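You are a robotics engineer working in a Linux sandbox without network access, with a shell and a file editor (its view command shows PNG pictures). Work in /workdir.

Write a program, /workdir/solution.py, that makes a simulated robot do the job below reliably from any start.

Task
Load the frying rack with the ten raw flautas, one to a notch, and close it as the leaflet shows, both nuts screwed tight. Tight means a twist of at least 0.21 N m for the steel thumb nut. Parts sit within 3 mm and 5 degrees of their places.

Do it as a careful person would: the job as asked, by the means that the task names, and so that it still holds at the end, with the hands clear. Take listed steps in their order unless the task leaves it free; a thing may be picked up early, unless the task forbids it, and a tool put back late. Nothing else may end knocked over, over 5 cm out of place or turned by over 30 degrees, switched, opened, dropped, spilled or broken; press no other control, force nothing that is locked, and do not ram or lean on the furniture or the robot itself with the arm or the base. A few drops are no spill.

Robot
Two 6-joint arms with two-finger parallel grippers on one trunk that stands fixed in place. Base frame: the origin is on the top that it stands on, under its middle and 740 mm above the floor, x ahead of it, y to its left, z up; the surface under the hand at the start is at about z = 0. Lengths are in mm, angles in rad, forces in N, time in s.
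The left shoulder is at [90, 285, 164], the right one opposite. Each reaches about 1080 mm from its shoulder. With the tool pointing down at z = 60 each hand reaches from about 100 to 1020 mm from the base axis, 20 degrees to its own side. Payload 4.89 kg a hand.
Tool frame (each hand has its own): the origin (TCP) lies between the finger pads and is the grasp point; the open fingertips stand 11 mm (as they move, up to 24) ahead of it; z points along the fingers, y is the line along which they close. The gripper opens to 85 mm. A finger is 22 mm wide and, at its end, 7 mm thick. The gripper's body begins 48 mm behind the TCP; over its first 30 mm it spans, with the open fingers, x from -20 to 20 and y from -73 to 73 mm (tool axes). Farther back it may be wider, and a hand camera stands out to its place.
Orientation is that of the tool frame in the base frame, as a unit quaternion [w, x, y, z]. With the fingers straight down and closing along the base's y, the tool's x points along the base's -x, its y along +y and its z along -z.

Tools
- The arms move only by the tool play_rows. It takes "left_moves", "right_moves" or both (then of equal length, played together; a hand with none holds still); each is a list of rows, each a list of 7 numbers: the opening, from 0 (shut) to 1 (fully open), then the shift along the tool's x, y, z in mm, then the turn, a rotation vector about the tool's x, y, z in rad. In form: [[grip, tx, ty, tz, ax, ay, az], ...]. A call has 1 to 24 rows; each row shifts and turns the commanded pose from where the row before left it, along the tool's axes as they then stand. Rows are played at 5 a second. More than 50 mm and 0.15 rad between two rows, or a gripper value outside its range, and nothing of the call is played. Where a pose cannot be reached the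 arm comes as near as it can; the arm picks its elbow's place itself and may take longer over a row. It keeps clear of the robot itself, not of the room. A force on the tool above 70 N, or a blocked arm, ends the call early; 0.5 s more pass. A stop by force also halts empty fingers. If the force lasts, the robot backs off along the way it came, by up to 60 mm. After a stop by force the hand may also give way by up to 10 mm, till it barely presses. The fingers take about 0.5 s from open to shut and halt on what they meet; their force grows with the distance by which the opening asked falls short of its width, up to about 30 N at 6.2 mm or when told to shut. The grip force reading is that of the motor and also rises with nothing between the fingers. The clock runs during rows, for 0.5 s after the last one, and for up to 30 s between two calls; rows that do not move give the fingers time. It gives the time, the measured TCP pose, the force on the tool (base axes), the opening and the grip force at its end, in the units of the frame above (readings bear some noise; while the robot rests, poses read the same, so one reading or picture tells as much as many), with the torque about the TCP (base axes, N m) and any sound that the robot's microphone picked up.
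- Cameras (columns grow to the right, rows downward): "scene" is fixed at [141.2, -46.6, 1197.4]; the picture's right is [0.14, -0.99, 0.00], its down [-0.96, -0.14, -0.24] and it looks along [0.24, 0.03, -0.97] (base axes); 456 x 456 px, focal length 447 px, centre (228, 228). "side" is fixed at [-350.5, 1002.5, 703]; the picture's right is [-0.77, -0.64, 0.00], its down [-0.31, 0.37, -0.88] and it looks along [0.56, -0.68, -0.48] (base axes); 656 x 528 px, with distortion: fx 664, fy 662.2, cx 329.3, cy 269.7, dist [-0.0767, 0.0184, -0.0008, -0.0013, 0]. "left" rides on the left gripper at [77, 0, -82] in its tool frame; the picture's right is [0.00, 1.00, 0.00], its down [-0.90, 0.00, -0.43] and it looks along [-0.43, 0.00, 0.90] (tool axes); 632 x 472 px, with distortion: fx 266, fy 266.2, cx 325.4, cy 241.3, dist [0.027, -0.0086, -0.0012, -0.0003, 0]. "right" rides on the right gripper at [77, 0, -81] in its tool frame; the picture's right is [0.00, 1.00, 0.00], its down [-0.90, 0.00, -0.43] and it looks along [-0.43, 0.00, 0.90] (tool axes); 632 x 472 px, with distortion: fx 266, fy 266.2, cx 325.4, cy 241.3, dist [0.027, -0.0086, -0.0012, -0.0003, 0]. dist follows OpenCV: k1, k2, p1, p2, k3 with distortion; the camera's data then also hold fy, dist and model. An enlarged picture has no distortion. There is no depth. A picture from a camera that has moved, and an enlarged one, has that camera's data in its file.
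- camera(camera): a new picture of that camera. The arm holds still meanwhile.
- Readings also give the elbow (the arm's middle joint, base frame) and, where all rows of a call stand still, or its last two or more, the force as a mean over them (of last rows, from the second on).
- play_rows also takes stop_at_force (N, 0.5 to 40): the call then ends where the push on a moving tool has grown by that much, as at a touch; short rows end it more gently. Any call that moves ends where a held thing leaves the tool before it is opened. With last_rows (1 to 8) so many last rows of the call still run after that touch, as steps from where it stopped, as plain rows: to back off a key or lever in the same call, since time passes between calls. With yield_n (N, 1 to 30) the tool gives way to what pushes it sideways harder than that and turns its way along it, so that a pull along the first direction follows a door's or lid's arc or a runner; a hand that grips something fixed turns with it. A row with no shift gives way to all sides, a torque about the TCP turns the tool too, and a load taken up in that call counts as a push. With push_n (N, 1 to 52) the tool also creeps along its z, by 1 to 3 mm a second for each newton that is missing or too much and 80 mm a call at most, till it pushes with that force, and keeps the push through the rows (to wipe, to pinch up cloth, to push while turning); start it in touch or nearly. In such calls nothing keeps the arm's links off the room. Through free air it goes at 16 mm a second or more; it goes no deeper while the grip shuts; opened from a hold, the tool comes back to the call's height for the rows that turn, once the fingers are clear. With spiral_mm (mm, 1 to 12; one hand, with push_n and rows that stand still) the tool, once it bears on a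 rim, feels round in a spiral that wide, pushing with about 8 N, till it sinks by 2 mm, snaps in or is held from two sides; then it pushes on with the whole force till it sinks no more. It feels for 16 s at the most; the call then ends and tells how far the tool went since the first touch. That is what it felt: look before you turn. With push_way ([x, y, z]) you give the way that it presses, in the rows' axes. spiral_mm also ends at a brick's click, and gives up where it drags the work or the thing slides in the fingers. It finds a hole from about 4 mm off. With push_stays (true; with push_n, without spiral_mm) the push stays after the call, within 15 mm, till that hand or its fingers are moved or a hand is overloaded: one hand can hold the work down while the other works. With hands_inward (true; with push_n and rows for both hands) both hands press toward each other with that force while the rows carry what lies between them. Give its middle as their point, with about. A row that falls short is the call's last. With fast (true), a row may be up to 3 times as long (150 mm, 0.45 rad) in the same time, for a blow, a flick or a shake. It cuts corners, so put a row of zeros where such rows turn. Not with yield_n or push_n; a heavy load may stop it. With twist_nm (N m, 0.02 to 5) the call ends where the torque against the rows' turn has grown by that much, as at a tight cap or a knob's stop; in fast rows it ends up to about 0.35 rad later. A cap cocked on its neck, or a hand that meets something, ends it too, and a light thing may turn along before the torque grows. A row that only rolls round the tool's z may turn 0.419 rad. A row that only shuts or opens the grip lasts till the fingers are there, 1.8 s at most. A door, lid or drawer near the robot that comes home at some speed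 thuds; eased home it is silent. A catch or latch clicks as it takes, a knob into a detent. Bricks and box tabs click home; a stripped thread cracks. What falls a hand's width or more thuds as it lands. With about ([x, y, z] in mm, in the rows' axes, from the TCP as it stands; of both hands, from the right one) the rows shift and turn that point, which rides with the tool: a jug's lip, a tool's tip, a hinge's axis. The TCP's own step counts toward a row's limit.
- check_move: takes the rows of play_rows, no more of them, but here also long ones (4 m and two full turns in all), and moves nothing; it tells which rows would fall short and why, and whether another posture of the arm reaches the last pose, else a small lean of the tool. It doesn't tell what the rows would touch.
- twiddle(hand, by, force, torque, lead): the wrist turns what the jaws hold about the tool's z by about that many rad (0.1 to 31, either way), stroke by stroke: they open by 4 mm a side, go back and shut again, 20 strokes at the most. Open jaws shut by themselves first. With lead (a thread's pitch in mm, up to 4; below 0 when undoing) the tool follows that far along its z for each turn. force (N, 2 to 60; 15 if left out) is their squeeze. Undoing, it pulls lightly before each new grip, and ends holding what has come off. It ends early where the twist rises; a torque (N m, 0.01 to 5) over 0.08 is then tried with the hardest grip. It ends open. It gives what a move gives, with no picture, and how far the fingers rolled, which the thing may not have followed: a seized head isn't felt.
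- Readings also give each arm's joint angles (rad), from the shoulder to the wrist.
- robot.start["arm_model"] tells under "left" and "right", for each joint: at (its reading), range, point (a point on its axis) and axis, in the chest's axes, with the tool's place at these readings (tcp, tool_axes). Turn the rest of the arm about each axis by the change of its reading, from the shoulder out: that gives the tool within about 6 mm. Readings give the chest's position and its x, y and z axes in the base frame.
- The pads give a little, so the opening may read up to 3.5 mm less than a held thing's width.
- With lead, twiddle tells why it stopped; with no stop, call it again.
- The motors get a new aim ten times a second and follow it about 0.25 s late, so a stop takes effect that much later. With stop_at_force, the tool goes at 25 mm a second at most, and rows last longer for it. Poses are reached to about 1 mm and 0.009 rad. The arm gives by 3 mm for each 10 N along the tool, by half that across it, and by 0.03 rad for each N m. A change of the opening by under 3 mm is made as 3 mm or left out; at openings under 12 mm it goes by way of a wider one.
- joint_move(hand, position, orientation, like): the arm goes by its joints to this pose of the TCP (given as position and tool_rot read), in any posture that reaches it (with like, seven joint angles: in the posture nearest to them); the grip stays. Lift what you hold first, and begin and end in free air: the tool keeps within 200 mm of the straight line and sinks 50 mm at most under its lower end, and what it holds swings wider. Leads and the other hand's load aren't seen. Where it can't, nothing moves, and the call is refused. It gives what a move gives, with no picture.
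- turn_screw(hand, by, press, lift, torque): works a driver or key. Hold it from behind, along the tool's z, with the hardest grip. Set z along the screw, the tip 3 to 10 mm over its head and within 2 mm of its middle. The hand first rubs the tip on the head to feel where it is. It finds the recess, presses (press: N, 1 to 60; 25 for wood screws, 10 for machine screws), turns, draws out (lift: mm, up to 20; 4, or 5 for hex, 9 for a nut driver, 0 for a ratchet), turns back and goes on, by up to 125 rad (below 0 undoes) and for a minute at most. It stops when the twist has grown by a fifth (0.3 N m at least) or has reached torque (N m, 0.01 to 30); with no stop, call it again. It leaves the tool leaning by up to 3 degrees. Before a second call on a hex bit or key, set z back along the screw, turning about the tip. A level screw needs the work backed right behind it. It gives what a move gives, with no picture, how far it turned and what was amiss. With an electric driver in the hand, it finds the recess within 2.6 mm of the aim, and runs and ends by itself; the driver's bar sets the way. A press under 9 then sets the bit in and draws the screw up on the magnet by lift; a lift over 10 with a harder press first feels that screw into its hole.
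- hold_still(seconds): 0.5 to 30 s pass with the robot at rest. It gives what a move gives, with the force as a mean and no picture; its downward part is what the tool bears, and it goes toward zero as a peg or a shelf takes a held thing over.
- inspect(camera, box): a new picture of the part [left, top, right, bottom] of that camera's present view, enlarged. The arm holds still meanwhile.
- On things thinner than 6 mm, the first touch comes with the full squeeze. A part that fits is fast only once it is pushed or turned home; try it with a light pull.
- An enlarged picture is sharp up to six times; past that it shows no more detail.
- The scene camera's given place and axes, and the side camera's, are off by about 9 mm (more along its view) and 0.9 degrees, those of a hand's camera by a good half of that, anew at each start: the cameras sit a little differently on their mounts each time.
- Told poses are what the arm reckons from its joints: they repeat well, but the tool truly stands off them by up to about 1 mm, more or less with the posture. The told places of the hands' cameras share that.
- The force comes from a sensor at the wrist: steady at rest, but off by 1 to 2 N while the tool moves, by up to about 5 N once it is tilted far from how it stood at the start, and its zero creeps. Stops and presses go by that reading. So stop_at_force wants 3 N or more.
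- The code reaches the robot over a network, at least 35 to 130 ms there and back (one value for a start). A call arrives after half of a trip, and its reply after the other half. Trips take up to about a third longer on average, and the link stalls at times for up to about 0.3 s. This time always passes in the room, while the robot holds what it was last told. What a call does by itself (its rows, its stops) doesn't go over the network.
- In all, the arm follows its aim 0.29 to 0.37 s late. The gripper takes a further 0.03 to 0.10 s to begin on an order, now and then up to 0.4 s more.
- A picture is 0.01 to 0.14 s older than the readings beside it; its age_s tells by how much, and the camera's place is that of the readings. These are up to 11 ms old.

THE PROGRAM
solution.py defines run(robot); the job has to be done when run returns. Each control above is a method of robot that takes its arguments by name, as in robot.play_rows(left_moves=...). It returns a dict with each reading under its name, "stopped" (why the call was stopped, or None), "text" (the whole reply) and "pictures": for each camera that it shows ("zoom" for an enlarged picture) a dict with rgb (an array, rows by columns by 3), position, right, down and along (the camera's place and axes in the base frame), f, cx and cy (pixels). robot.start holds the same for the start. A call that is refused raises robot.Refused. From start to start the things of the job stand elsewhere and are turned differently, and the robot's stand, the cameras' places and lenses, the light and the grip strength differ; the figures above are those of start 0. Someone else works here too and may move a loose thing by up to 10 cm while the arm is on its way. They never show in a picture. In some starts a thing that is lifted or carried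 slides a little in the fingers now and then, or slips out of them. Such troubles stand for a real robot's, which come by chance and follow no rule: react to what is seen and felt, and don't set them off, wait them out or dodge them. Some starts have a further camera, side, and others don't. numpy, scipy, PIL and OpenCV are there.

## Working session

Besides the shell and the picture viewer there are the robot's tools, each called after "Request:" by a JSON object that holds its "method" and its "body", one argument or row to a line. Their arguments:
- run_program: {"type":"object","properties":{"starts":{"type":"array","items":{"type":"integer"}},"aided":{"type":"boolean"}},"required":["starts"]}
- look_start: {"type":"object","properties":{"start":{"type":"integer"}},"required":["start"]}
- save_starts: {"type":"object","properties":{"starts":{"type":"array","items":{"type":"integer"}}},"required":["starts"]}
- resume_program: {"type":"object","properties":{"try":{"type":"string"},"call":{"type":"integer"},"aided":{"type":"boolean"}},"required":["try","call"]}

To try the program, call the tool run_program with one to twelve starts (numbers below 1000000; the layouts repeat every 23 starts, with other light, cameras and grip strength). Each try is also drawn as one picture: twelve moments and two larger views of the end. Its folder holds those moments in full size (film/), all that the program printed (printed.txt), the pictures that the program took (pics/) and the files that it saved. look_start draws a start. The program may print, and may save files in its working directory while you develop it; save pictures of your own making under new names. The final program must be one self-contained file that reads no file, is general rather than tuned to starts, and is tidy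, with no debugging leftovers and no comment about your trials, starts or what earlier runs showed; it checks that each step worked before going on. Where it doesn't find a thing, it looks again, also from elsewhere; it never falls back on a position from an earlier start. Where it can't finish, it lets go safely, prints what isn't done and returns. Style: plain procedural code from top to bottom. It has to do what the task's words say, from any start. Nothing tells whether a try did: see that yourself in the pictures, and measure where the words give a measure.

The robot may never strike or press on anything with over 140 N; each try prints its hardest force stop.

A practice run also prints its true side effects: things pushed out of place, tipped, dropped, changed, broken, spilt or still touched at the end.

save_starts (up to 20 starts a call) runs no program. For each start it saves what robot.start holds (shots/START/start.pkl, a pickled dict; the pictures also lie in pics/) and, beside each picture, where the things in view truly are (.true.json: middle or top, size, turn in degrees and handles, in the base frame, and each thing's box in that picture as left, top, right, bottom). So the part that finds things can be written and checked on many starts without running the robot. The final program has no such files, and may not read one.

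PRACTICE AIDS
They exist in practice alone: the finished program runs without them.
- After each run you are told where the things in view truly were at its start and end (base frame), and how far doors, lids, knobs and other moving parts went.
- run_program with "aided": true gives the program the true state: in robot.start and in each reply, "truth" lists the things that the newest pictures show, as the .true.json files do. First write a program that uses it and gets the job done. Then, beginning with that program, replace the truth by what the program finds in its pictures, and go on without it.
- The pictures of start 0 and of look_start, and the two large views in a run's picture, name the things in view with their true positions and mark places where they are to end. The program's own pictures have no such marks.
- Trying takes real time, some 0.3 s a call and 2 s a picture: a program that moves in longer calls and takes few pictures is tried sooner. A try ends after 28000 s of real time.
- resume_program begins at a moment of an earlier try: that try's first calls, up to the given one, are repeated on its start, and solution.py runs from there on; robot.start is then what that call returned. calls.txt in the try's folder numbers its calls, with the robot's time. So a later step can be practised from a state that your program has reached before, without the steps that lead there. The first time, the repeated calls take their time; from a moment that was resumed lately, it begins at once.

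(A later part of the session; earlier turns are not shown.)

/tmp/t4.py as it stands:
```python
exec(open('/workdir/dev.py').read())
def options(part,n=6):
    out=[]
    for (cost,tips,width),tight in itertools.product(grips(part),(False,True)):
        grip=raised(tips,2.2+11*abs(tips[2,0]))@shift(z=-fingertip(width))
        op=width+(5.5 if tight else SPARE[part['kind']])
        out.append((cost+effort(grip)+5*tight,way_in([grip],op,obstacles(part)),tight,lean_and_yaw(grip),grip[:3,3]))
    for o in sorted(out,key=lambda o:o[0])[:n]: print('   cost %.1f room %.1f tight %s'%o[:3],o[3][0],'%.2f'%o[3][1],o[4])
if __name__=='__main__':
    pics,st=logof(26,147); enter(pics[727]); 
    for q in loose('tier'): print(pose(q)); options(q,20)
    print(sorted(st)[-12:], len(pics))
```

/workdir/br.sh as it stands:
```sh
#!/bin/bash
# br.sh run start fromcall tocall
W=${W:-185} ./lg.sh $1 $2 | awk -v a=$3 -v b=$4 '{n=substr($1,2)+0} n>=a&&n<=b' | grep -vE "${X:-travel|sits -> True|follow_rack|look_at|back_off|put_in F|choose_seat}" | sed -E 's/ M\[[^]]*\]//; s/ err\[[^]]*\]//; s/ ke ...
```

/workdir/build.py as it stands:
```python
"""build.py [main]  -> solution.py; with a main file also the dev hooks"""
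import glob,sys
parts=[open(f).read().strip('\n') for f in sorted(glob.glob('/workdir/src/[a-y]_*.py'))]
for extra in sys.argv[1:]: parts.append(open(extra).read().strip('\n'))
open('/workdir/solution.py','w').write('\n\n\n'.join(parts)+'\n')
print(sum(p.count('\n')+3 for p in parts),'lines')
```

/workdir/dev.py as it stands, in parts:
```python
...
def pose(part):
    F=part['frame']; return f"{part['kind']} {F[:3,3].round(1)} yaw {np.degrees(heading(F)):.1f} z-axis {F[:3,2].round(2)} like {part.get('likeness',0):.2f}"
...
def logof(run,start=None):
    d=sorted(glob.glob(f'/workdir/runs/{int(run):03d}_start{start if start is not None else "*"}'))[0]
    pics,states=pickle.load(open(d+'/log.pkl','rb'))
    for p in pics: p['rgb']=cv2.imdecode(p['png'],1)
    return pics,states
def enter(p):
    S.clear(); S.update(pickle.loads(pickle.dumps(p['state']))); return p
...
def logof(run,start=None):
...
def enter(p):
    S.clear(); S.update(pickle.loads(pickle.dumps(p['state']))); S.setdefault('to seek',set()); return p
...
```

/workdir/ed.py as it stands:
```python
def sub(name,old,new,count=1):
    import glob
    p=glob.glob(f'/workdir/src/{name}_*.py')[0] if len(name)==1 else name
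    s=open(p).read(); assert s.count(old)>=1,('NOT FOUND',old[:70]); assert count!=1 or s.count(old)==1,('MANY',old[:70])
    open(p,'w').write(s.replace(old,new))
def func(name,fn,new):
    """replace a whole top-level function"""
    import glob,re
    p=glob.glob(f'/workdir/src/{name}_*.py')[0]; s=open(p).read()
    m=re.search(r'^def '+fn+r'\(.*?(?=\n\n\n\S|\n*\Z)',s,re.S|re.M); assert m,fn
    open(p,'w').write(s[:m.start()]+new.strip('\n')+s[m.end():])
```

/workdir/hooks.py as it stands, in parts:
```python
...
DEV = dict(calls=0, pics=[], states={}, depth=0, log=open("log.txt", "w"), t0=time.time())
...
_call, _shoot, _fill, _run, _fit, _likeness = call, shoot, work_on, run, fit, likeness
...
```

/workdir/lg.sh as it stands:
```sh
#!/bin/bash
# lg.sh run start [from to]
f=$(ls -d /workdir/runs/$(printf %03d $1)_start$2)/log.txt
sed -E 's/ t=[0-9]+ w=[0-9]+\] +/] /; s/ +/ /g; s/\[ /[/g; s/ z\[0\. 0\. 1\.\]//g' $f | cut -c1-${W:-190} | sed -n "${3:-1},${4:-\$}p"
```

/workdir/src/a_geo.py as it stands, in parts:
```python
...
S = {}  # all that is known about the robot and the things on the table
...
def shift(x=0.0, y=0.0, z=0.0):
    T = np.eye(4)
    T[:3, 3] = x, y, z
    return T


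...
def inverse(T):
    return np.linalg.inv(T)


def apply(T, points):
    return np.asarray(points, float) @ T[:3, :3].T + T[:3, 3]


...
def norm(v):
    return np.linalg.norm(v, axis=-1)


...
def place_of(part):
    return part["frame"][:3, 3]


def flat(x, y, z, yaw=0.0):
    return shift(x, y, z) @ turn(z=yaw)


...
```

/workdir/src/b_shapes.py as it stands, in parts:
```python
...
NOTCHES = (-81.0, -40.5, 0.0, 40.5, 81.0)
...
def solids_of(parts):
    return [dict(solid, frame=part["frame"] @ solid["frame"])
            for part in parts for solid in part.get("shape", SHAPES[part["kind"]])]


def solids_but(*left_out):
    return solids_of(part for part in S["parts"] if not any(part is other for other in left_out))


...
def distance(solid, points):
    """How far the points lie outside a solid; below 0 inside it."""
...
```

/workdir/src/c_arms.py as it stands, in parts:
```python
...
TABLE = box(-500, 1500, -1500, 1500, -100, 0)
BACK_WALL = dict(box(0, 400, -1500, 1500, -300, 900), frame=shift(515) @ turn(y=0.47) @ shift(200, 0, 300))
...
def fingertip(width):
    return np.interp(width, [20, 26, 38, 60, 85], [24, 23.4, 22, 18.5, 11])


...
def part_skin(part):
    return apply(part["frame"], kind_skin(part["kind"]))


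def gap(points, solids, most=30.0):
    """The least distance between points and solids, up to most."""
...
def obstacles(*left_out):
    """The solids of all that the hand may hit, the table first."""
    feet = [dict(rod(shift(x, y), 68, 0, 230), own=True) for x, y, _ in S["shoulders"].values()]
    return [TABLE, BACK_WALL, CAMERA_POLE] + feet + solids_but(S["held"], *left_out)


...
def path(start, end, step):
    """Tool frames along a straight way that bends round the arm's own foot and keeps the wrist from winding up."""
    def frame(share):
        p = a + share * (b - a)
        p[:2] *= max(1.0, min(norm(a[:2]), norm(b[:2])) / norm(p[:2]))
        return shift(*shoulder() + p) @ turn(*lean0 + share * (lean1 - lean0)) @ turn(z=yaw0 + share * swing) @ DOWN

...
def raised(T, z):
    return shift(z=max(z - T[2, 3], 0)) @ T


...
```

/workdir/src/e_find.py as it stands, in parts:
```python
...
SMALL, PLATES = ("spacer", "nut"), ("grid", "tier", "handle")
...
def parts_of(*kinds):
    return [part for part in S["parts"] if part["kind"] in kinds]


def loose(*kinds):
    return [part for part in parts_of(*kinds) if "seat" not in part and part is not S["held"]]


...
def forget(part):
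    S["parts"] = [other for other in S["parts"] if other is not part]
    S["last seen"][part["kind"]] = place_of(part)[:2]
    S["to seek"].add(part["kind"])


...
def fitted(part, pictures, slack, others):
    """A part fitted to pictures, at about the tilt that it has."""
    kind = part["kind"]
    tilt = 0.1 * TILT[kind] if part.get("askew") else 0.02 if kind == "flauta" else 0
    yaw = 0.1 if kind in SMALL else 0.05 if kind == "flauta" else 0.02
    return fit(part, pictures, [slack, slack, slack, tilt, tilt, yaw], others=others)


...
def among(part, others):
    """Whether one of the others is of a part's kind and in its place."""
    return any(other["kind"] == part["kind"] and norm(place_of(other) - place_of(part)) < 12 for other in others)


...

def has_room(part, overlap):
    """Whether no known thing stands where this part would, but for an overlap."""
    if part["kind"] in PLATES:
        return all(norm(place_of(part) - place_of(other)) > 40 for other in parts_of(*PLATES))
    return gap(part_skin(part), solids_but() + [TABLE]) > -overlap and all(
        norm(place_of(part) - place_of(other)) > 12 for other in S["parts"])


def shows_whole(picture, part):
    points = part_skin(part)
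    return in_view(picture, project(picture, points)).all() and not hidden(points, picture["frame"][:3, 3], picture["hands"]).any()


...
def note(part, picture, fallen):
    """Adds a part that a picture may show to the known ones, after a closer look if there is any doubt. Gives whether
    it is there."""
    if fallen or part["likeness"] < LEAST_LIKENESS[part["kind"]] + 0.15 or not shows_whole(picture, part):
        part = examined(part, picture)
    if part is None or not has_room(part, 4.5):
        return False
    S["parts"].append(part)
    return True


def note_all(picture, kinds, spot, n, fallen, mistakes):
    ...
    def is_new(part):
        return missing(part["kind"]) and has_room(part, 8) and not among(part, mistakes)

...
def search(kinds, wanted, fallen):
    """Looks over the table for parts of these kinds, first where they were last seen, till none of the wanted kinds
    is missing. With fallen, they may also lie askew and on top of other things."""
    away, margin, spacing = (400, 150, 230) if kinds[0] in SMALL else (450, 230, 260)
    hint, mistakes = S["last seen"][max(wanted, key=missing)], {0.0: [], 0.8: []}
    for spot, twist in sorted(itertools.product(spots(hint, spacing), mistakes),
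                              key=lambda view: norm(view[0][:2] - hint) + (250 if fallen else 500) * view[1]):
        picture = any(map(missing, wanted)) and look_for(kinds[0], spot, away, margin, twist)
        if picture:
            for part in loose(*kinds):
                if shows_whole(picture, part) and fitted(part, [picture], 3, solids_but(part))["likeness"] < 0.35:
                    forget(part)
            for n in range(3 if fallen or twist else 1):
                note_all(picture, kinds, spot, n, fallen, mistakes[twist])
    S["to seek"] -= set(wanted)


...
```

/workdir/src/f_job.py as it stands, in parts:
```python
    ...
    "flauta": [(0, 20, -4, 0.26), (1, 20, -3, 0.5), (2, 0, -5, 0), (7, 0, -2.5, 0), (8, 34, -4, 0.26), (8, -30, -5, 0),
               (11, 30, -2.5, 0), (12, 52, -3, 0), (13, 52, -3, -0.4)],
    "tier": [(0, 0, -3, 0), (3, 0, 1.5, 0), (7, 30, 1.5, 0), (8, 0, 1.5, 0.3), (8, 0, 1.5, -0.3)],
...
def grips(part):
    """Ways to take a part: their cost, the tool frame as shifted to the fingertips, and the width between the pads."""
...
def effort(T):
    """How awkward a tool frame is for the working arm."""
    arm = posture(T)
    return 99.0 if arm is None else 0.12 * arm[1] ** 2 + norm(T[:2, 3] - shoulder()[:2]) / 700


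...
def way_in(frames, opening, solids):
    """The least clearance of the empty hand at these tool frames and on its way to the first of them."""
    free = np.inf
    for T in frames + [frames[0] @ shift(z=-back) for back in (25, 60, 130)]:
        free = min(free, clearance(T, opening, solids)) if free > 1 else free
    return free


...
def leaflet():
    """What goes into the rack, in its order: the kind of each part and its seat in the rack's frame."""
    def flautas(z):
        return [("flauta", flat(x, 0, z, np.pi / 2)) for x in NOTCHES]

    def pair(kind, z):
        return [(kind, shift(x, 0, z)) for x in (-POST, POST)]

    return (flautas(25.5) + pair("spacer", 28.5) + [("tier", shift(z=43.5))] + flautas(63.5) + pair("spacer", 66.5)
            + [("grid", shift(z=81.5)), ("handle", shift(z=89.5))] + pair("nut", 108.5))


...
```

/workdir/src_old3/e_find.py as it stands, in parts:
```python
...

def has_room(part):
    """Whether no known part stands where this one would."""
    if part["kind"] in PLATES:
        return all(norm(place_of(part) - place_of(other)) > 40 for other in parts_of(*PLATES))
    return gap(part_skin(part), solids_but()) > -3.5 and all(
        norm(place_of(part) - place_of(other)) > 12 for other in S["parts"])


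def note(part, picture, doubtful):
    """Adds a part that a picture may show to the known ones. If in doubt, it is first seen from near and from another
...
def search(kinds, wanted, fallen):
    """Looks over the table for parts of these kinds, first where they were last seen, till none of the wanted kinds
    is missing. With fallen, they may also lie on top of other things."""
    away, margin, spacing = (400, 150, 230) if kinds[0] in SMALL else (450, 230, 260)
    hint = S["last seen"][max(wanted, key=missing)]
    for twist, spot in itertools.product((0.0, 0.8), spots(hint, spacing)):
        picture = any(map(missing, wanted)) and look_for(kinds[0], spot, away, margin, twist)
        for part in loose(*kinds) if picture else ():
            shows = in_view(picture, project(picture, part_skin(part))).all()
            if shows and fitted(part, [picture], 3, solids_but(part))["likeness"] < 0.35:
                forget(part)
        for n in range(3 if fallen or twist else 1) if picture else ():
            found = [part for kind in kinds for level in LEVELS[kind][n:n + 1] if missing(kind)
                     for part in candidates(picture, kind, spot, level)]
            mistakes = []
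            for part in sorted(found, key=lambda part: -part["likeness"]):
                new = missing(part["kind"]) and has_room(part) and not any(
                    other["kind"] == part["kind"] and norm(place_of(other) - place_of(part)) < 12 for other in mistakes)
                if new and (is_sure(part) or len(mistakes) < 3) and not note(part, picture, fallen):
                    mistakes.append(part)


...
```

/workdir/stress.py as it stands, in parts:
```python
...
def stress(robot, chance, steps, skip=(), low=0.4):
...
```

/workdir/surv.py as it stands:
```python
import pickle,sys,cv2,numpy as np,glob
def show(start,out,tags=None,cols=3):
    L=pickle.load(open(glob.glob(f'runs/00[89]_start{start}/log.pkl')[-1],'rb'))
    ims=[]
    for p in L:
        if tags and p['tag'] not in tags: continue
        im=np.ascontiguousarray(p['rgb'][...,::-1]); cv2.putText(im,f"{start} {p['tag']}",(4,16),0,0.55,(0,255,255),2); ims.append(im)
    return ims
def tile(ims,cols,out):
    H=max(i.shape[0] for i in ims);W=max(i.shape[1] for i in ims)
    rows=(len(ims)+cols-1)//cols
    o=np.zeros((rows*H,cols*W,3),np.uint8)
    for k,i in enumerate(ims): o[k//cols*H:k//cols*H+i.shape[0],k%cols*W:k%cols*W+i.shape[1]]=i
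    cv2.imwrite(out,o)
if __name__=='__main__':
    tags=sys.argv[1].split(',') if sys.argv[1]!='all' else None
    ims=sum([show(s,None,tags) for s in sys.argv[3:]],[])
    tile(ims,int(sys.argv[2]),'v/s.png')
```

```bash
cd /workdir; for d in runs/01[3-9]_* runs/02[0-5]_*; do [ -f $d/log.txt ] || continue; n=$(grep -c "put_in F" $d/log.txt); echo "== $d put_ins $n"; grep -B6 -A1 -E "raised Setback the [a-z]+ left|forget" $d/log.txt | grep -E "left the|forget|SOUND|STOP" | sed -E 's/ t=[0-9]+ w=[0-9]+\] +/] /' | cut -c1-170 | head -12; done
```

```text
== runs/013_start0 put_ins 0
== runs/014_start0 put_ins 11
[371] STOP stopped in row 4 (left hand): the held thing left the tool; the commanded pose is now the measured one [465.7 347.  100. ] [ 0.6  0.5 -0.4]
[371] forget flauta[439.6 346.5  79.9] yaw1.0 z[ 0.01 -0.    1.  ] L0.76
[375] forget flauta[428.5 251.6  19.9] yaw1.4 z[0. 0. 1.] L0.84
== runs/015_start0 put_ins 1
[445] forget spacer[ 186.4 -356.5   15.8] yaw-2.3 z[ 1.   -0.04  0.  ] L0.71
[445] forget nut[ 239.  -473.4   22.1] yaw-0.0 z[0. 0. 1.] L0.80
[445] forget nut[ 202.6 -420.6   21.7] yaw0.0 z[0. 0. 1.] L0.69
[445] forget tray[ 324.8 -345.6    0.9] yaw0.1 z[-0. -0.  1.] L0.70
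== runs/016_start0 put_ins 4
[531] forget handle[ 500.9 -397.9   12.1] yaw88.1 z[-0.01 -0.    1.  ] L0.56
== runs/017_start0 put_ins 1
== runs/018_start0 put_ins 2
== runs/019_start0 put_ins 0
== runs/020_start116 put_ins 3
[25] forget grid[ 419.8 -387.2   17.6] yaw90.0 z[0. 0. 1.] L0.56
[25] forget grid[ 419.7 -304.4   19.1] yaw90.0 z[0. 0. 1.] L0.56
[31] forget nut[ 237.7 -414.4   22.5] yaw-0.0 z[0. 0. 1.] L0.79
[34] forget spacer[ 194.4 -345.     9.6] yaw-2.2 z[ 1.   -0.04  0.  ] L0.77
== runs/020_start127 put_ins 16
[26] forget grid[ 413.3 -293.1   16.8] yaw91.4 z[0. 0. 1.] L0.58
[26] forget grid[ 411.2 -210.5   18. ] yaw91.4 z[0. 0. 1.] L0.56
[180] STOP stopped in row 9 (right hand): the held thing left the tool; the commanded pose is now the measured one [223.7  60.4 197. ] [ 0.5 -0.7 -0.7]
[180] SOUND heard thud
[180] travel raised Setback the spacer left the fingers
[180] put_in raised Setback the spacer left the fingers
[180] forget spacer[224.1  60.9 169.7] yaw5.6 z[0. 0. 1.] L0.93
[184] forget spacer[320.  -66.5  14.5] yaw0.0 z[0. 0. 1.] L0.96
== runs/021_start115 put_ins 20
[591] STOP stopped in row 4 (right hand): the held thing left the tool; the commanded pose is now the measured one [ 315.4 -319.7  204.3] [ 0.2  0.9 -1.6]
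[591] travel raised Setback the nut left the fingers
[591] put_in raised Setback the nut left the fingers
[591] forget nut[ 315.2 -319.6  183.8] yaw45.0 z[-0. -0.  1.] L0.91
[608] STOP stopped in row 4 (right hand): the held thing left the tool; the commanded pose is now the measured one [ 361.4 -315.7   79.2] [ 1.5 -0.7 -3.5]
[608] forget nut[ 371.8 -326.1   57.6] yaw-0.3 z[ 0. -0. -1.] L0.89
[633] forget nut[367.  -44.7  84.8] yaw120.3 z[-0.53  0.85  0.06] L0.64
[644] forget nut[373.1 -54.2  91.3] yaw-58.3 z[ 0.52 -0.85  0.02] L0.56
[655] forget nut[275.  -22.5  42. ] yaw126.8 z[-0.58  0.81  0.01] L0.66
[1194] forget nut[268.8  16.6  46.2] yaw122.1 z[-0.52  0.85  0.07] L0.62
== runs/021_start121 put_ins 19
[504] STOP stopped in row 3 (right hand): the held thing left the tool; the commanded pose is now the measured one [ 108.6 -280.2   78.4] [ 1.5  2.2 -0.7]
[504] forget spacer[ 100.6 -294.3   56.2] yaw-0.0 z[-0.01  0.    1.  ] L0.93
== runs/021_start128 put_ins 15
[255] forget flauta[285.1 231.3  19.4] yaw178.2 z[ 0. -0.  1.] L0.90
[458] STOP stopped in row 5 (left hand): the held thing left the tool; the commanded pose is now the measured one [379.7 193.8 170.7] [-0.4 -0.4  0.2]
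[458] travel raised Setback the flauta left the fingers
[458] put_in raised Setback the flauta left the fingers
[458] forget flauta[353.7 197.8 151.2] yaw171.0 z[-0.01  0.01  1.  ] L0.88
[556] STOP stopped in row 4 (right hand): the held thing left the tool; the commanded pose is now the measured one [ 213.2 -408.    84.5] [ 0.8 -0.4  0.6]
[556] forget spacer[ 202.1 -408.1   61.1] yaw-0.1 z[-0.    0.01  1.  ] L0.93
[583] forget spacer[ 191.2 -437.1    9.9] yaw83.0 z[0.12 0.99 0.  ] L0.83
[630] forget spacer[ 191.6 -436.9    9.9] yaw83.3 z[0.12 0.99 0.  ] L0.88
[656] forget spacer[ 191.3 -437.1    9.1] yaw83.0 z[0.12 0.99 0.  ] L0.83
[682] forget spacer[ 191.1 -436.9    9.5] yaw83.0 z[0.12 0.99 0.  ] L0.82
[710] forget spacer[ 191.3 -437.     9.9] yaw83.0 z[0.12 0.99 0.  ] L0.81
== runs/021_start131 put_ins 13
[433] forget spacer[ 442.  -313.1   20.1] yaw0.5 z[1.   0.01 0.  ] L0.57
[444] forget spacer[ 452.7 -272.8   22.1] yaw-0.3 z[ 1.   -0.01  0.  ] L0.57
[460] forget spacer[ 449.7 -352.4   28.5] yaw0.2 z[ 0.96 -0.02  0.27] L0.70
[473] forget spacer[ 447.2 -313.3   38.9] yaw1.1 z[ 0.96 -0.01  0.27] L0.77
[487] forget spacer[ 450.6 -392.9   35.8] yaw-0.9 z[ 1.   -0.01  0.01] L0.61
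[590] forget spacer[ 140.8 -378.2   13.9] yaw0.0 z[0. 0. 1.] L0.91
[590] forget spacer[ 452.4 -331.    10.6] yaw-0.2 z[ 1. -0.  0.] L0.55
[607] forget spacer[ 450.9 -373.    40.3] yaw-0.4 z[ 1.   -0.    0.03] L0.72
[620] forget spacer[ 450.7 -272.7   39.8] yaw176.8 z[ 1.   -0.01 -0.06] L0.90
[634] forget spacer[ 449.9 -293.4   34.4] yaw-179.6 z[ 0.99 -0.   -0.13] L0.63
[645] forget spacer[ 451.2 -392.1   34.3] yaw-0.5 z[ 1.   -0.01  0.05] L0.63
[653] forget spacer[ 451.8 -374.    18.1] yaw-0.3 z[ 1.   -0.01  0.  ] L0.57
== runs/022_start121 put_ins 0
== runs/023_start121 put_ins 0
== runs/024_start106 put_ins 10
== runs/024_start127 put_ins 11
[70] forget spacer[232.9 -45.   14.5] yaw0.0 z[0. 0. 1.] L0.95
[114] STOP stopped in row 15 (right hand): the held thing left the tool; the commanded pose is now the measured one [402.5  29.9 195.9] [ 0.5 -0.8  0.2]
[114] SOUND heard thud
[114] travel raised Setback the spacer left the fingers
[114] put_in raised Setback the spacer left the fingers
[114] forget spacer[403.1  30.2 170. ] yaw35.7 z[0.   0.01 1.  ] L0.93
[584] STOP stopped in row 4 (right hand): the held thing left the tool; the commanded pose is now the measured one [ 139.2 -144.5   84. ] [ 0.5 -0.4 -0.2]
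[584] forget nut[ 139.  -144.7   65.5] yaw-67.4 z[-0.7  -0.71 -0.  ] L0.67
[656] STOP stopped in row 4 (right hand): the held thing left the tool; the commanded pose is now the measured one [214.6   5.8  82.7] [-0.2 -0.7 -0.5]
[656] forget nut[214.5   5.8  63.8] yaw157.3 z[ 0.71  0.7  -0.  ] L0.86
== runs/024_start128 put_ins 7
[570] STOP stopped in row 11 (right hand): the held thing left the tool; the commanded pose is now the measured one [ 164.8 -170.3   42.3] [-0.5  0.7  0.1]
[570] feel raised Setback the nut left the fingers
[570] set_down raised Setback the nut left the fingers
[570] forget nut[ 165.1 -170.2   24.2] yaw107.6 z[-0.71 -0.71  0.  ] L0.81
== runs/024_start98 put_ins 11
[497] STOP stopped in row 4 (right hand): the held thing left the tool; the commanded pose is now the measured one [ 140.5 -170.6   87. ] [-0.4 -0.1 -0.4]
[497] forget nut[ 139.8 -171.2   65.6] yaw45.0 z[ 0. -0.  1.] L0.85
== runs/025_start144 put_ins 19
[186] STOP stopped in row 4 (right hand): the held thing left the tool; the commanded pose is now the measured one [189.1 -61.3  93.3] [ 0.2  0.3 -0.4]
[186] forget spacer[189.3 -61.   66.9] yaw44.9 z[ 0. -0.  1.] L0.95
== runs/025_start150 put_ins 19
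[76] STOP stopped in row 4 (left hand): the held thing left the tool; the commanded pose is now the measured one [329.2 289.8  88.5] [ 0.7  0.3 -1.2]
[76] forget flauta[303.2 289.6  69.7] yaw0.5 z[0.01 0.   1.  ] L0.89
[200] forget spacer[232.5 -45.2  13.7] yaw0.0 z[0. 0. 1.] L0.96
[318] STOP stopped in row 4 (left hand): the held thing left the tool; the commanded pose is now the measured one [473.9 426.5 167.9] [-0.2  0.  -1.8]
[318] travel raised Setback the flauta left the fingers
[318] put_in raised Setback the flauta left the fingers
[318] forget flauta[448.2 427.  149.1] yaw-1.0 z[-0.01  0.    1.  ] L0.84
[506] STOP stopped in row 4 (right hand): the held thing left the tool; the commanded pose is now the measured one [ 484.7 -250.9  144.8] [-1.  -0.7 -0.5]
[506] forget handle[ 485.2 -250.5   58.6] yaw91.3 z[-0.01 -0.    1.  ] L0.58
[607] STOP stopped in row 6 (right hand): the held thing left the tool; the commanded pose is now the measured one [224.6  -2.2  64.1] [-0.4 -0.5 -1.2]
[607] feel raised Setback the nut left the fingers
[607] set_down raised Setback the nut left the fingers
== runs/025_start151 put_ins 19
== runs/025_start152 put_ins 22
[233] STOP stopped in row 4 (left hand): the held thing left the tool; the commanded pose is now the measured one [310.5 421.8  89. ] [-1.8 -0.9  0.9]
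[233] forget flauta[284.4 420.8  69.9] yaw2.1 z[0.01 0.   1.  ] L0.71
[445] STOP stopped in row 2 (left hand): the held thing left the tool; the commanded pose is now the measured one [451.  336.6  43.9] [-1.  -0.6  0.2]
[446] forget flauta[434.8 336.6  76.5] yaw1.4 z[0.   0.01 1.  ] L0.67
```

```bash
cd /workdir; ./lg.sh 27 163 | grep -E "^\[(28[2-9]|33[0-9]|41[0-9]|14[0-6])\] look_at"; cat show.py
```

```text
[142] look_at -> pic28 [306.44 350.73 0. ]
[146] look_at -> pic29 [305.68 383.96 26.31]
[282] look_at -> pic62 [274.16 390.28 20.61]
[286] look_at -> pic63 [90. 480.73 0. ]
[331] look_at -> pic73 [306.88 424.65 43.67]
[335] look_at -> pic74 [306.88 424.65 43.67]
[339] look_at -> pic75 [306.88 424.65 43.67]
[413] look_at -> pic93 [538.24 -29.95 15.95]
[417] look_at -> pic94 [538.24 -29.95 15.95]
"""show.py run start cols n n n...  -> v/s.png with the state AFTER each picture (next picture's state) overlaid; suffix r = raw"""
exec(open('/workdir/dev.py').read())
run,start,cols,*ns=sys.argv[1:]
pics,states=logof(run,start); ims=[]
for n in ns:
    p=pics[int(n.rstrip('r'))]; enter(p)
    if n.endswith('r'): ims.append(overlay(p,[],text=n)); continue
    im=None; parts=[q for q in S['parts'] if in_view(p,project(p,place_of(q)),-150)]
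    im=overlay(p,[],text=n)
    for q in parts:
        oth=solids_but(q); pts,w=seen_outline(p,q,oth)
        if len(pts)<3: continue
        ok=abs(match(p,q,pts,w)[1])<1.7*leeway(p,q)
        for uv,o in zip(project(p,pts),ok): cv2.circle(im,tuple(int(round(v)) for v in uv),1,(0,255,0) if o else (255,0,255),-1)
    ims.append(im)
tile(ims,int(cols),'v/s.png')
```

```bash
cd /workdir; python3 show.py 27 163 3 28 63 75 94 102 103
```

```text
(no output)
```

View /workdir/v/s.png

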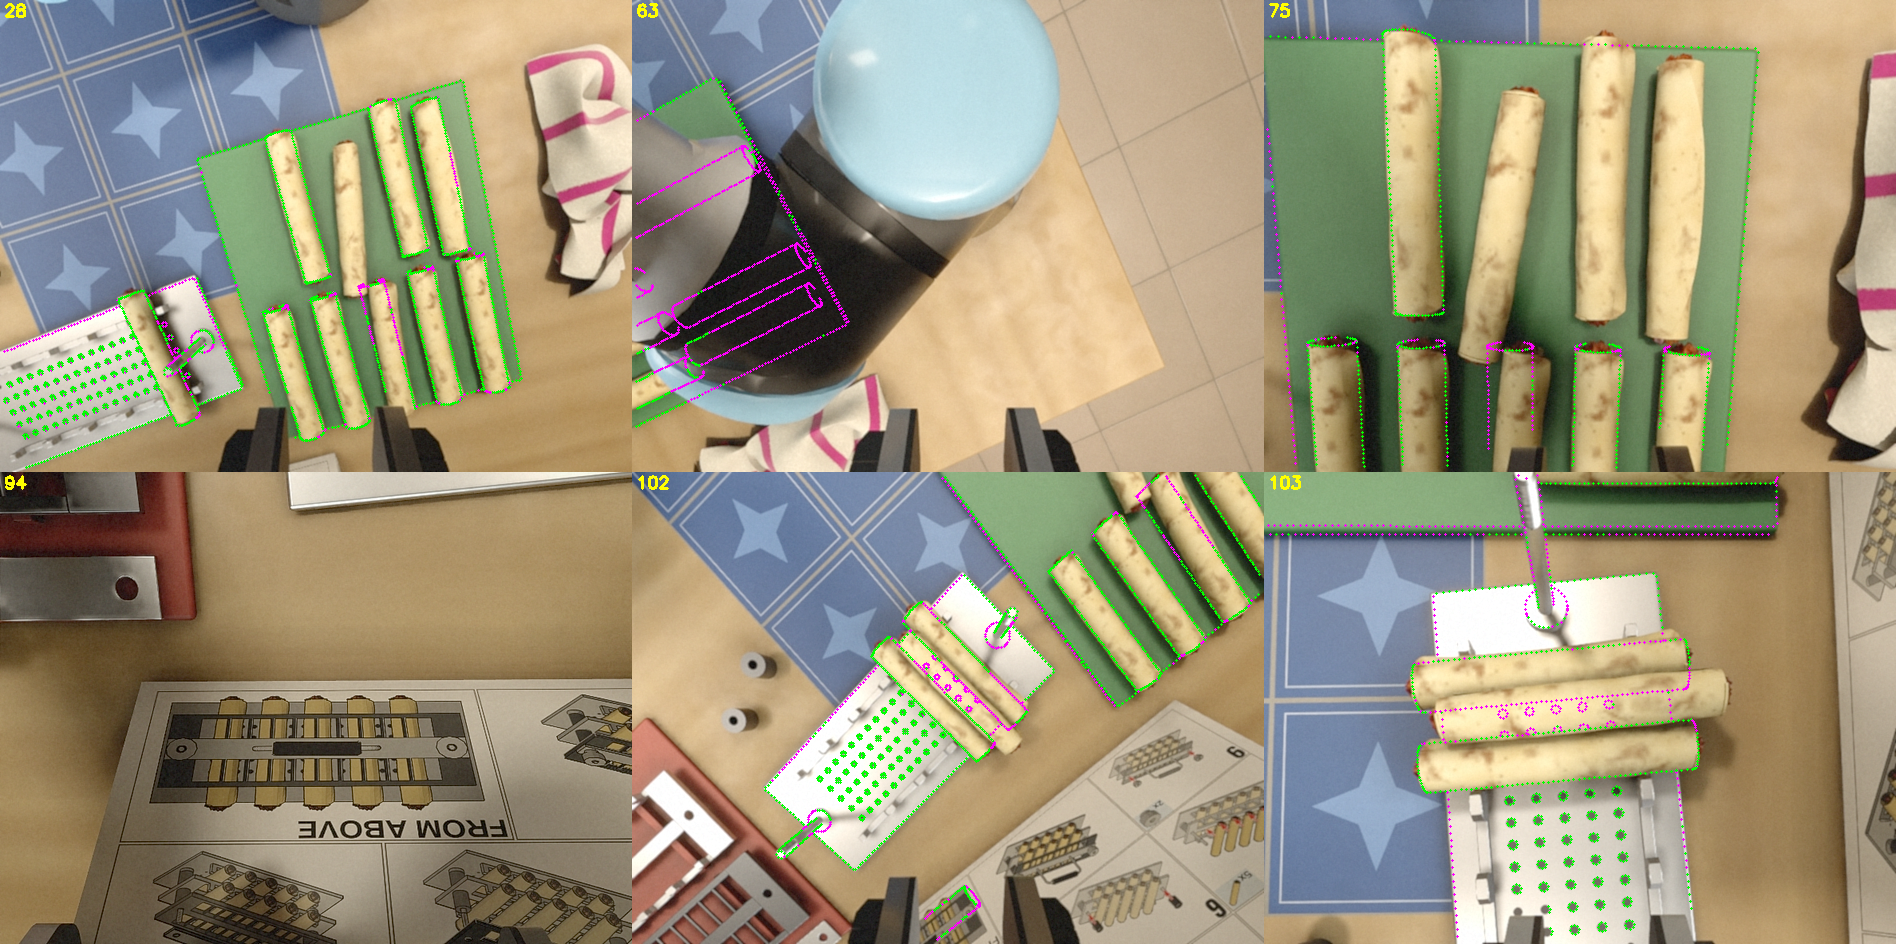

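```bash
cd /workdir; cat > /tmp/e2.py <<'EOF'
import sys; sys.path.insert(0,'/workdir')
from ed import *
func('e','has_room','''
def has_room(part):
    """Whether a part can be where it seems to be. It may have pushed its neighbours aside a little."""
    if part["kind"] in PLATES:
        return all(norm(place_of(part) - place_of(other)) > 40 for other in parts_of(*PLATES))
    fixed = [TABLE] + solids_of(other for other in S["parts"] if "seat" in other or other is S["rack"])
    return (gap(part_skin(part), solids_but()) > -10 and gap(part_skin(part), fixed) > -7
            and distance(BACK_WALL, place_of(part)) > -10 and not among(part, S["parts"]))
''')
sub('e','if part is None or not has_room(part, 4.5):','if part is None or not has_room(part):')
sub('e','and has_room(part, 8) and not','and has_room(part) and not')
sub('e','''                if shows_whole(picture, part) and fitted(part, [picture], 3, solids_but(part))["likeness"] < 0.35:
                    forget(part)
''','''                if norm(place_of(part) - spot) < 160 and shows_whole(picture, part):
                    if fitted(part, [picture], 3, solids_but(part))["likeness"] < 0.35:
                        forget(part)
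''')
sub('f','(11, 30, -2.5, 0), (12, 52, -3, 0), (13, 52, -3, -0.4)],','(11, 30, -2.5, 0), (12, 52, -3, 0), (13, 52, -3, -0.4), (14, 0, 0, 0), (16, 0, 1.5, 0), (19, 0, 3, 0)],')
sub('f','''    """What goes into the rack, in its order: the kind of each part and its seat in the rack's frame."""
    def flautas(z):
        return [("flauta", flat(x, 0, z, np.pi / 2)) for x in NOTCHES]
''','''    """What goes into the rack, in its order: the kind of each part and its seat in the rack's frame. The notches are
    filled from the right, so that no flauta is carried over the others."""
    def flautas(z):
        return [("flauta", flat(x, 0, z, np.pi / 2)) for x in NOTCHES[::1 if S["rack"]["frame"][1, 0] > 0 else -1]]
''')
EOF
python3 /tmp/e2.py
cat > /tmp/t7.py <<'EOF'
exec(open('/workdir/dev.py').read())
sys.path.insert(0,'/tmp')
exec(open('/tmp/t4.py').read().split("if __name__")[0].split("\n",1)[1])
pics,st=logof(27,163); enter(pics[104])
print([pose(q) for q in loose('flauta') if place_of(q)[2]>30])
q=dict(kind='flauta',frame=flat(391,155.5,37.9,np.radians(4.1))); S['parts'].append(q); S['hand']='left'
out=[]
for (cost,tips,width),tight in itertools.product(grips(q),(False,True)):
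    grip=raised(tips,2.2+11*abs(tips[2,0]))@shift(z=-fingertip(width)); op=width+(5.5 if tight else 14)
    r=way_in([grip],op,obstacles(q))
    if r>-1 and effort(grip)<50: print(cost,tight,round(r,1),apply(inverse(q['frame']),tips[:3,3]))
EOF
python3 /tmp/t7.py; X="travel|sits -> True|follow_rack|look_at|back_off|put_in F|choose_seat|candidates|feel|set_opening|look_in|refit" ./br.sh 27 161 60 400 | cut -c1-150
```

```text
[]
[64] ==== FILL flauta [-81. 0. 25.5]
[66] choose_grip -> left [flauta[277.1 390.1 19.4] yaw1.1 L0.77, T[303.2 390.6 38.2] yaw0.02 lean[-0.01 0.26], 23.20]
[78] DROP flauta[281.1 163.8 154. ] yaw21.1 z[-0. -0. 1.] L0.75 share 0.64
[79] SOUND heard thud
[81] put_in raised Setback the flauta left the fingers
[81] forget flauta[281.2 163.9 153.9] yaw21.1 z[-0. -0. 1.] L0.75
[83] ==== FILL flauta [-81. 0. 25.5]
[91] note flauta[288.6 140.7 12.2] yaw7.8 z[-0. -0. 1.] L0.79 -> True ['flauta[288.2 141. 13.2] yaw7.9 z[-0.11 0.14 0.98] L0.81', 'flauta[288.3 141. 1
[93] choose_grip -> left [flauta[288.6 140.9 12.5] yaw8.0 z[-0. -0. 1.] L0.79, T[314.3 144.6 31.5] yaw0.14 lean[-0.04 0.25], 23.20]
[113] ==== FILL flauta [-40.5 0. 25.5]
[114] ==== FILL flauta [-40.5 0. 25.5]
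[116] choose_grip -> left [flauta[278.1 343.1 19.4] yaw1.1 L0.80, T[304.2 343.6 38.2] yaw0.02 lean[-0.01 0.26], 23.20]
[128] DROP flauta[294.4 147.6 154.3] yaw19.3 z[-0. -0. 1.] L0.78 share 0.59
[129] SOUND heard thud
[131] put_in raised Setback the flauta left the fingers
[131] forget flauta[294.4 147.7 154.3] yaw19.3 z[-0. 0. 1.] L0.78
[133] ==== FILL flauta [-40.5 0. 25.5]
[141] note flauta[297.4 145.5 11.5] yaw11.1 L0.87 -> True ['flauta[297.4 145.5 10.9] yaw10.8 z[-0.03 0.16 0.99] L0.83', 'flauta[297.3 145.5 10.9] yaw1
[143] choose_grip -> left [flauta[297.4 145.5 10.9] yaw10.8 z[0.01 0. 1. ] L0.84, T[297.5 145.5 32.1] yaw0.19 lean[-0. 0.01], 23.20]
[163] ==== FILL flauta [0. 0. 25.5]
[164] sits -> False flauta L0.80 [3.14 0.85 -0.5 ]
[168] sits -> False flauta L0.82 [3.25 0.71 -1.57]
[172] sits -> False flauta L0.86 [3.7 0.89 -1.07]
[172] ==== FILL flauta [-40.5 0. 25.5]
[174] choose_grip -> left [flauta[302.7 17.7 24.7] yaw31.5 z[-0. -0. 1.] L0.67, T[284.2 -2.2 42.1] yaw-2.64 lean[0.47 -0.02], 23.20]
[195] ==== FILL flauta [0. 0. 25.5]
[196] ==== FILL flauta [0. 0. 25.5]
[198] choose_grip -> left [flauta[279.1 296.1 20.5] yaw1.2 L0.84, T[305.2 296.6 39.3] yaw0.02 lean[-0.01 0.26], 23.20]
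[210] DROP flauta[310.9 72. 153.5] yaw22.7 z[-0. -0. 1.] L0.86 share 0.71
[211] SOUND heard thud
[213] put_in raised Setback the flauta left the fingers
[213] forget flauta[310.9 72.1 153.4] yaw22.7 z[-0. -0. 1.] L0.86
[215] ==== FILL flauta [0. 0. 25.5]
[223] note flauta[306.5 112.4 32.4] yaw49.5 L0.72 -> True ['flauta[306.7 114.8 21.9] yaw50.3 z[-0.14 0.21 0.97] L0.81', 'flauta[306.8 114. 25.8] yaw46
[225] choose_grip -> left [flauta[306.3 115.5 18.1] yaw49.6 z[0.01 0.01 1. ] L0.82, T[323.3 135.5 36.7] yaw0.86 lean[-0.21 0.18], 23.20]
[245] ==== FILL flauta [40.5 0. 25.5]
[246] ==== FILL flauta [40.5 0. 25.5]
[248] choose_grip -> left [flauta[279.9 249.1 20.4] yaw1.4 L0.86, T[306. 249.7 39.2] yaw0.02 lean[-0.01 0.26], 23.20]
[257] DROP flauta[288.7 249.9 62.5] yaw0.9 z[0.01 -0. 1. ] L0.89 low
[260] forget flauta[288.7 249.9 62.4] yaw0.9 z[0.01 -0. 1. ] L0.89
[262] ==== FILL flauta [40.5 0. 25.5]
[270] note flauta[288. 274. 18.5] yaw1.8 L0.86 -> True ['flauta[287.8 273.9 17.5] yaw1.8 z[-0.02 0.13 0.99] L0.80', 'flauta[287.7 272.3 21.1] yaw0.2 z
[272] choose_grip -> left [flauta[281.2 202.1 20.9] yaw1.3 L0.86, T[307.3 202.7 39.8] yaw0.02 lean[-0.01 0.26], 23.20]
[292] ==== FILL flauta [81. 0. 25.5]
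[293] ==== FILL flauta [81. 0. 25.5]
[295] choose_grip -> left [flauta[287.9 273.9 17.5] yaw1.9 L0.80, T[314. 274.8 36.4] yaw0.03 lean[-0.01 0.26], 23.20]
[307] DROP flauta[321.3 141.9 154.2] yaw12.5 z[-0.01 -0. 1. ] L0.87 share 0.34
[308] SOUND heard thud
[310] put_in raised Setback the flauta left the fingers
[310] forget flauta[321.4 141.9 154.2] yaw12.5 z[-0.01 -0. 1. ] L0.87
[312] ==== FILL flauta [81. 0. 25.5]
[320] note flauta[317. 147. 11.9] yaw0.6 z[-0. -0. 1.] L0.84 -> True ['flauta[317.2 147.2 12.8] yaw0.2 z[-0.06 0.12 0.99] L0.83', 'flauta[317.2 147.2 
[322] choose_grip -> left [flauta[317.4 147.2 12.7] yaw0.8 z[-0. -0. 1.] L0.82, T[343.4 147.6 31.7] yaw0.01 lean[-0. 0.26], 23.20]
[346] END base[321. -19.5 0.2] yaw-58.4 L0.00 
[346] END flauta[429.7 205. 19.7] yaw1.2 L0.86 
[346] END flauta[342.2 -54. 25.7] yaw31.6 L0.84 seated
[346] END flauta[427.1 346.2 19. ] yaw1.0 L0.84 
[346] END flauta[428.8 252.2 19.7] yaw1.2 L0.84 
[346] END flauta[428. 299.2 19.2] yaw1.1 L0.83 
[346] END flauta[426.3 393.4 18.7] yaw1.1 L0.79 
[346] END board[353.8 296.4 0.7] yaw1.2 L0.63 
[346] END flauta[278.6 49.5 25.7] yaw31.6 L0.79 seated
[346] END flauta[299.8 15. 25.7] yaw-148.4 L0.78 seated
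[346] END flauta[321. -19.5 25.7] yaw31.6 L0.85 seated
[346] END flauta[363.4 -88.5 25.7] yaw31.6 L0.77 seated
```

```bash
cd /workdir; python3 - <<'EOF'
import sys; sys.path.insert(0,'/workdir')
from ed import *
sub('f','(11, 30, -2.5, 0), (12, 52, -3, 0), (13, 52, -3, -0.4), (14, 0, 0, 0), (16, 0, 1.5, 0), (19, 0, 3, 0)],','''(11, 30, -2.5, 0), (12, 52, -3, 0), (13, 52, -3, -0.4)]
    + [(14 + 2 * z + x / 15, x, z, 0) for z in (0, 1.5, 3) for x in (0, 30)],''')
EOF
python3 /tmp/t7.py; ./lg.sh 27 161 | awk '{n=substr($1,2)+0} n>=143&&n<=172' | grep -v travel
```

```text
[]
16.0 False 0.8 [30.  0.  0.]
16.0 True -0.1 [30.  0.  0.]
19.0 False 2.3 [30.   0.   1.5]
19.0 True 1.4 [30.   0.   1.5]
22.0 False 3.8 [30.  0.  3.]
22.0 True 2.9 [30.  0.  3.]
[143] choose_grip -> left [flauta[297.4 145.5 10.9] yaw10.8 z[0.01 0. 1. ] L0.84, T[297.5 145.5 32.1] yaw0.19 lean[-0. 0.01], 23.20]
[146] refit -> True [pic28] flauta[297.2 144.9 10.1] yaw10.6 L0.76
[147] feel -> False at [298. 145.6 76.2] F[0.2 -0.4 0.2] M[0.06 0.06 0. ] w37.2 g0.0 err[0.77 0.68 -0.09]
[148] refit -> True [pic28, pic29] flauta[297.4 145. 9.8] yaw10.5 z[-0.01 -0. 1. ] L0.67
[150] feel -> False at [297.4 145.9 31. ] F[0.6 -0.1 0.4] M[0.01 0.09 0.02] w37.2 g0.0 err[0.16 0.96 0.02]
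[151] set_opening -> 21.7 None at [297.6 145.3 32.1] F[-1. 1. 4.] M[-0.12 0.01 -0.01] w23.5 g6.0
[153] choose_seat -> [F[-40.5 0. 25.5], 0]
[153] put_in F[-40.5 0. 25.5] 0
[156] follow_rack -> pic30 base[321.2 -19.6 0.4] yaw-58. L0.79
[156] look_in_hand -> True pic30 [4.86 0.06 23.09] rot[4. -0. -1000.] kept 0.58 slid 0.69 [4.86 0.06 23.09]
[158] feel -> False at [303.9 18.2 74. ] F[0.2 0. -0.4] M[0. 0.05 0.03] w23.5 g5.4 err[-0.39 0.79 1.05]
[159] follow_rack -> pic31 base[320.9 -19.4 0.2] yaw-58. L0.81
[159] look_in_hand -> True pic31 [4.07 0.12 23.09] rot[4. -0. -1000.] kept 0.70 slid 0.72 [3.52 0.12 23.86]
[161] feel -> False at [303.5 17.5 49.6] F[0.7 0.2 -0.7] M[-0.04 0.12 0.02] w23.5 g5.1 err[0.13 0.31 0.81]
[162] set_opening -> 28.2 None at [303.5 17.5 49.6] F[0.6 0.2 -0.3] M[-0.04 0.1 0.03] w28.0 g0.1
[163] ==== FILL flauta [0. 0. 25.5]
[164] follow_rack -> pic32 base[321.2 -19.2 0.1] yaw-58. L0.86
[164] sits -> True flauta L0.84 [-0.41 -1.29 -0.3 ]
[164] sits -> False flauta L0.80 [3.14 0.85 -0.5 ]
[168] look_at -> pic33 [289.18 32.37 25.71]
[168] follow_rack -> pic33 base[321.2 -19.6 0.3] yaw-58. L0.85
[168] sits -> False flauta L0.82 [3.25 0.71 -1.57]
[172] look_at -> pic34 [289.18 32.37 25.71]
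[172] follow_rack -> pic34 base[321.1 -19.5 0.3] yaw-58. L0.73
[172] sits -> False flauta L0.86 [3.7 0.89 -1.07]
[172] back_off
[172] ==== FILL flauta [-40.5 0. 25.5]
```

```bash
cd /workdir; cat > /tmp/mB.py <<'EOF'
def main(robot):
    DEV["limit"] = 1200
    stress(robot, dict(flauta=0, spacer=0.6, nut=0.9, tier=1, grid=1, handle=1), 99, (), 0.45); _run(robot)
EOF
python3 build.py hooks.py stress.py /tmp/mB.py
```

```text
1845 lines
```

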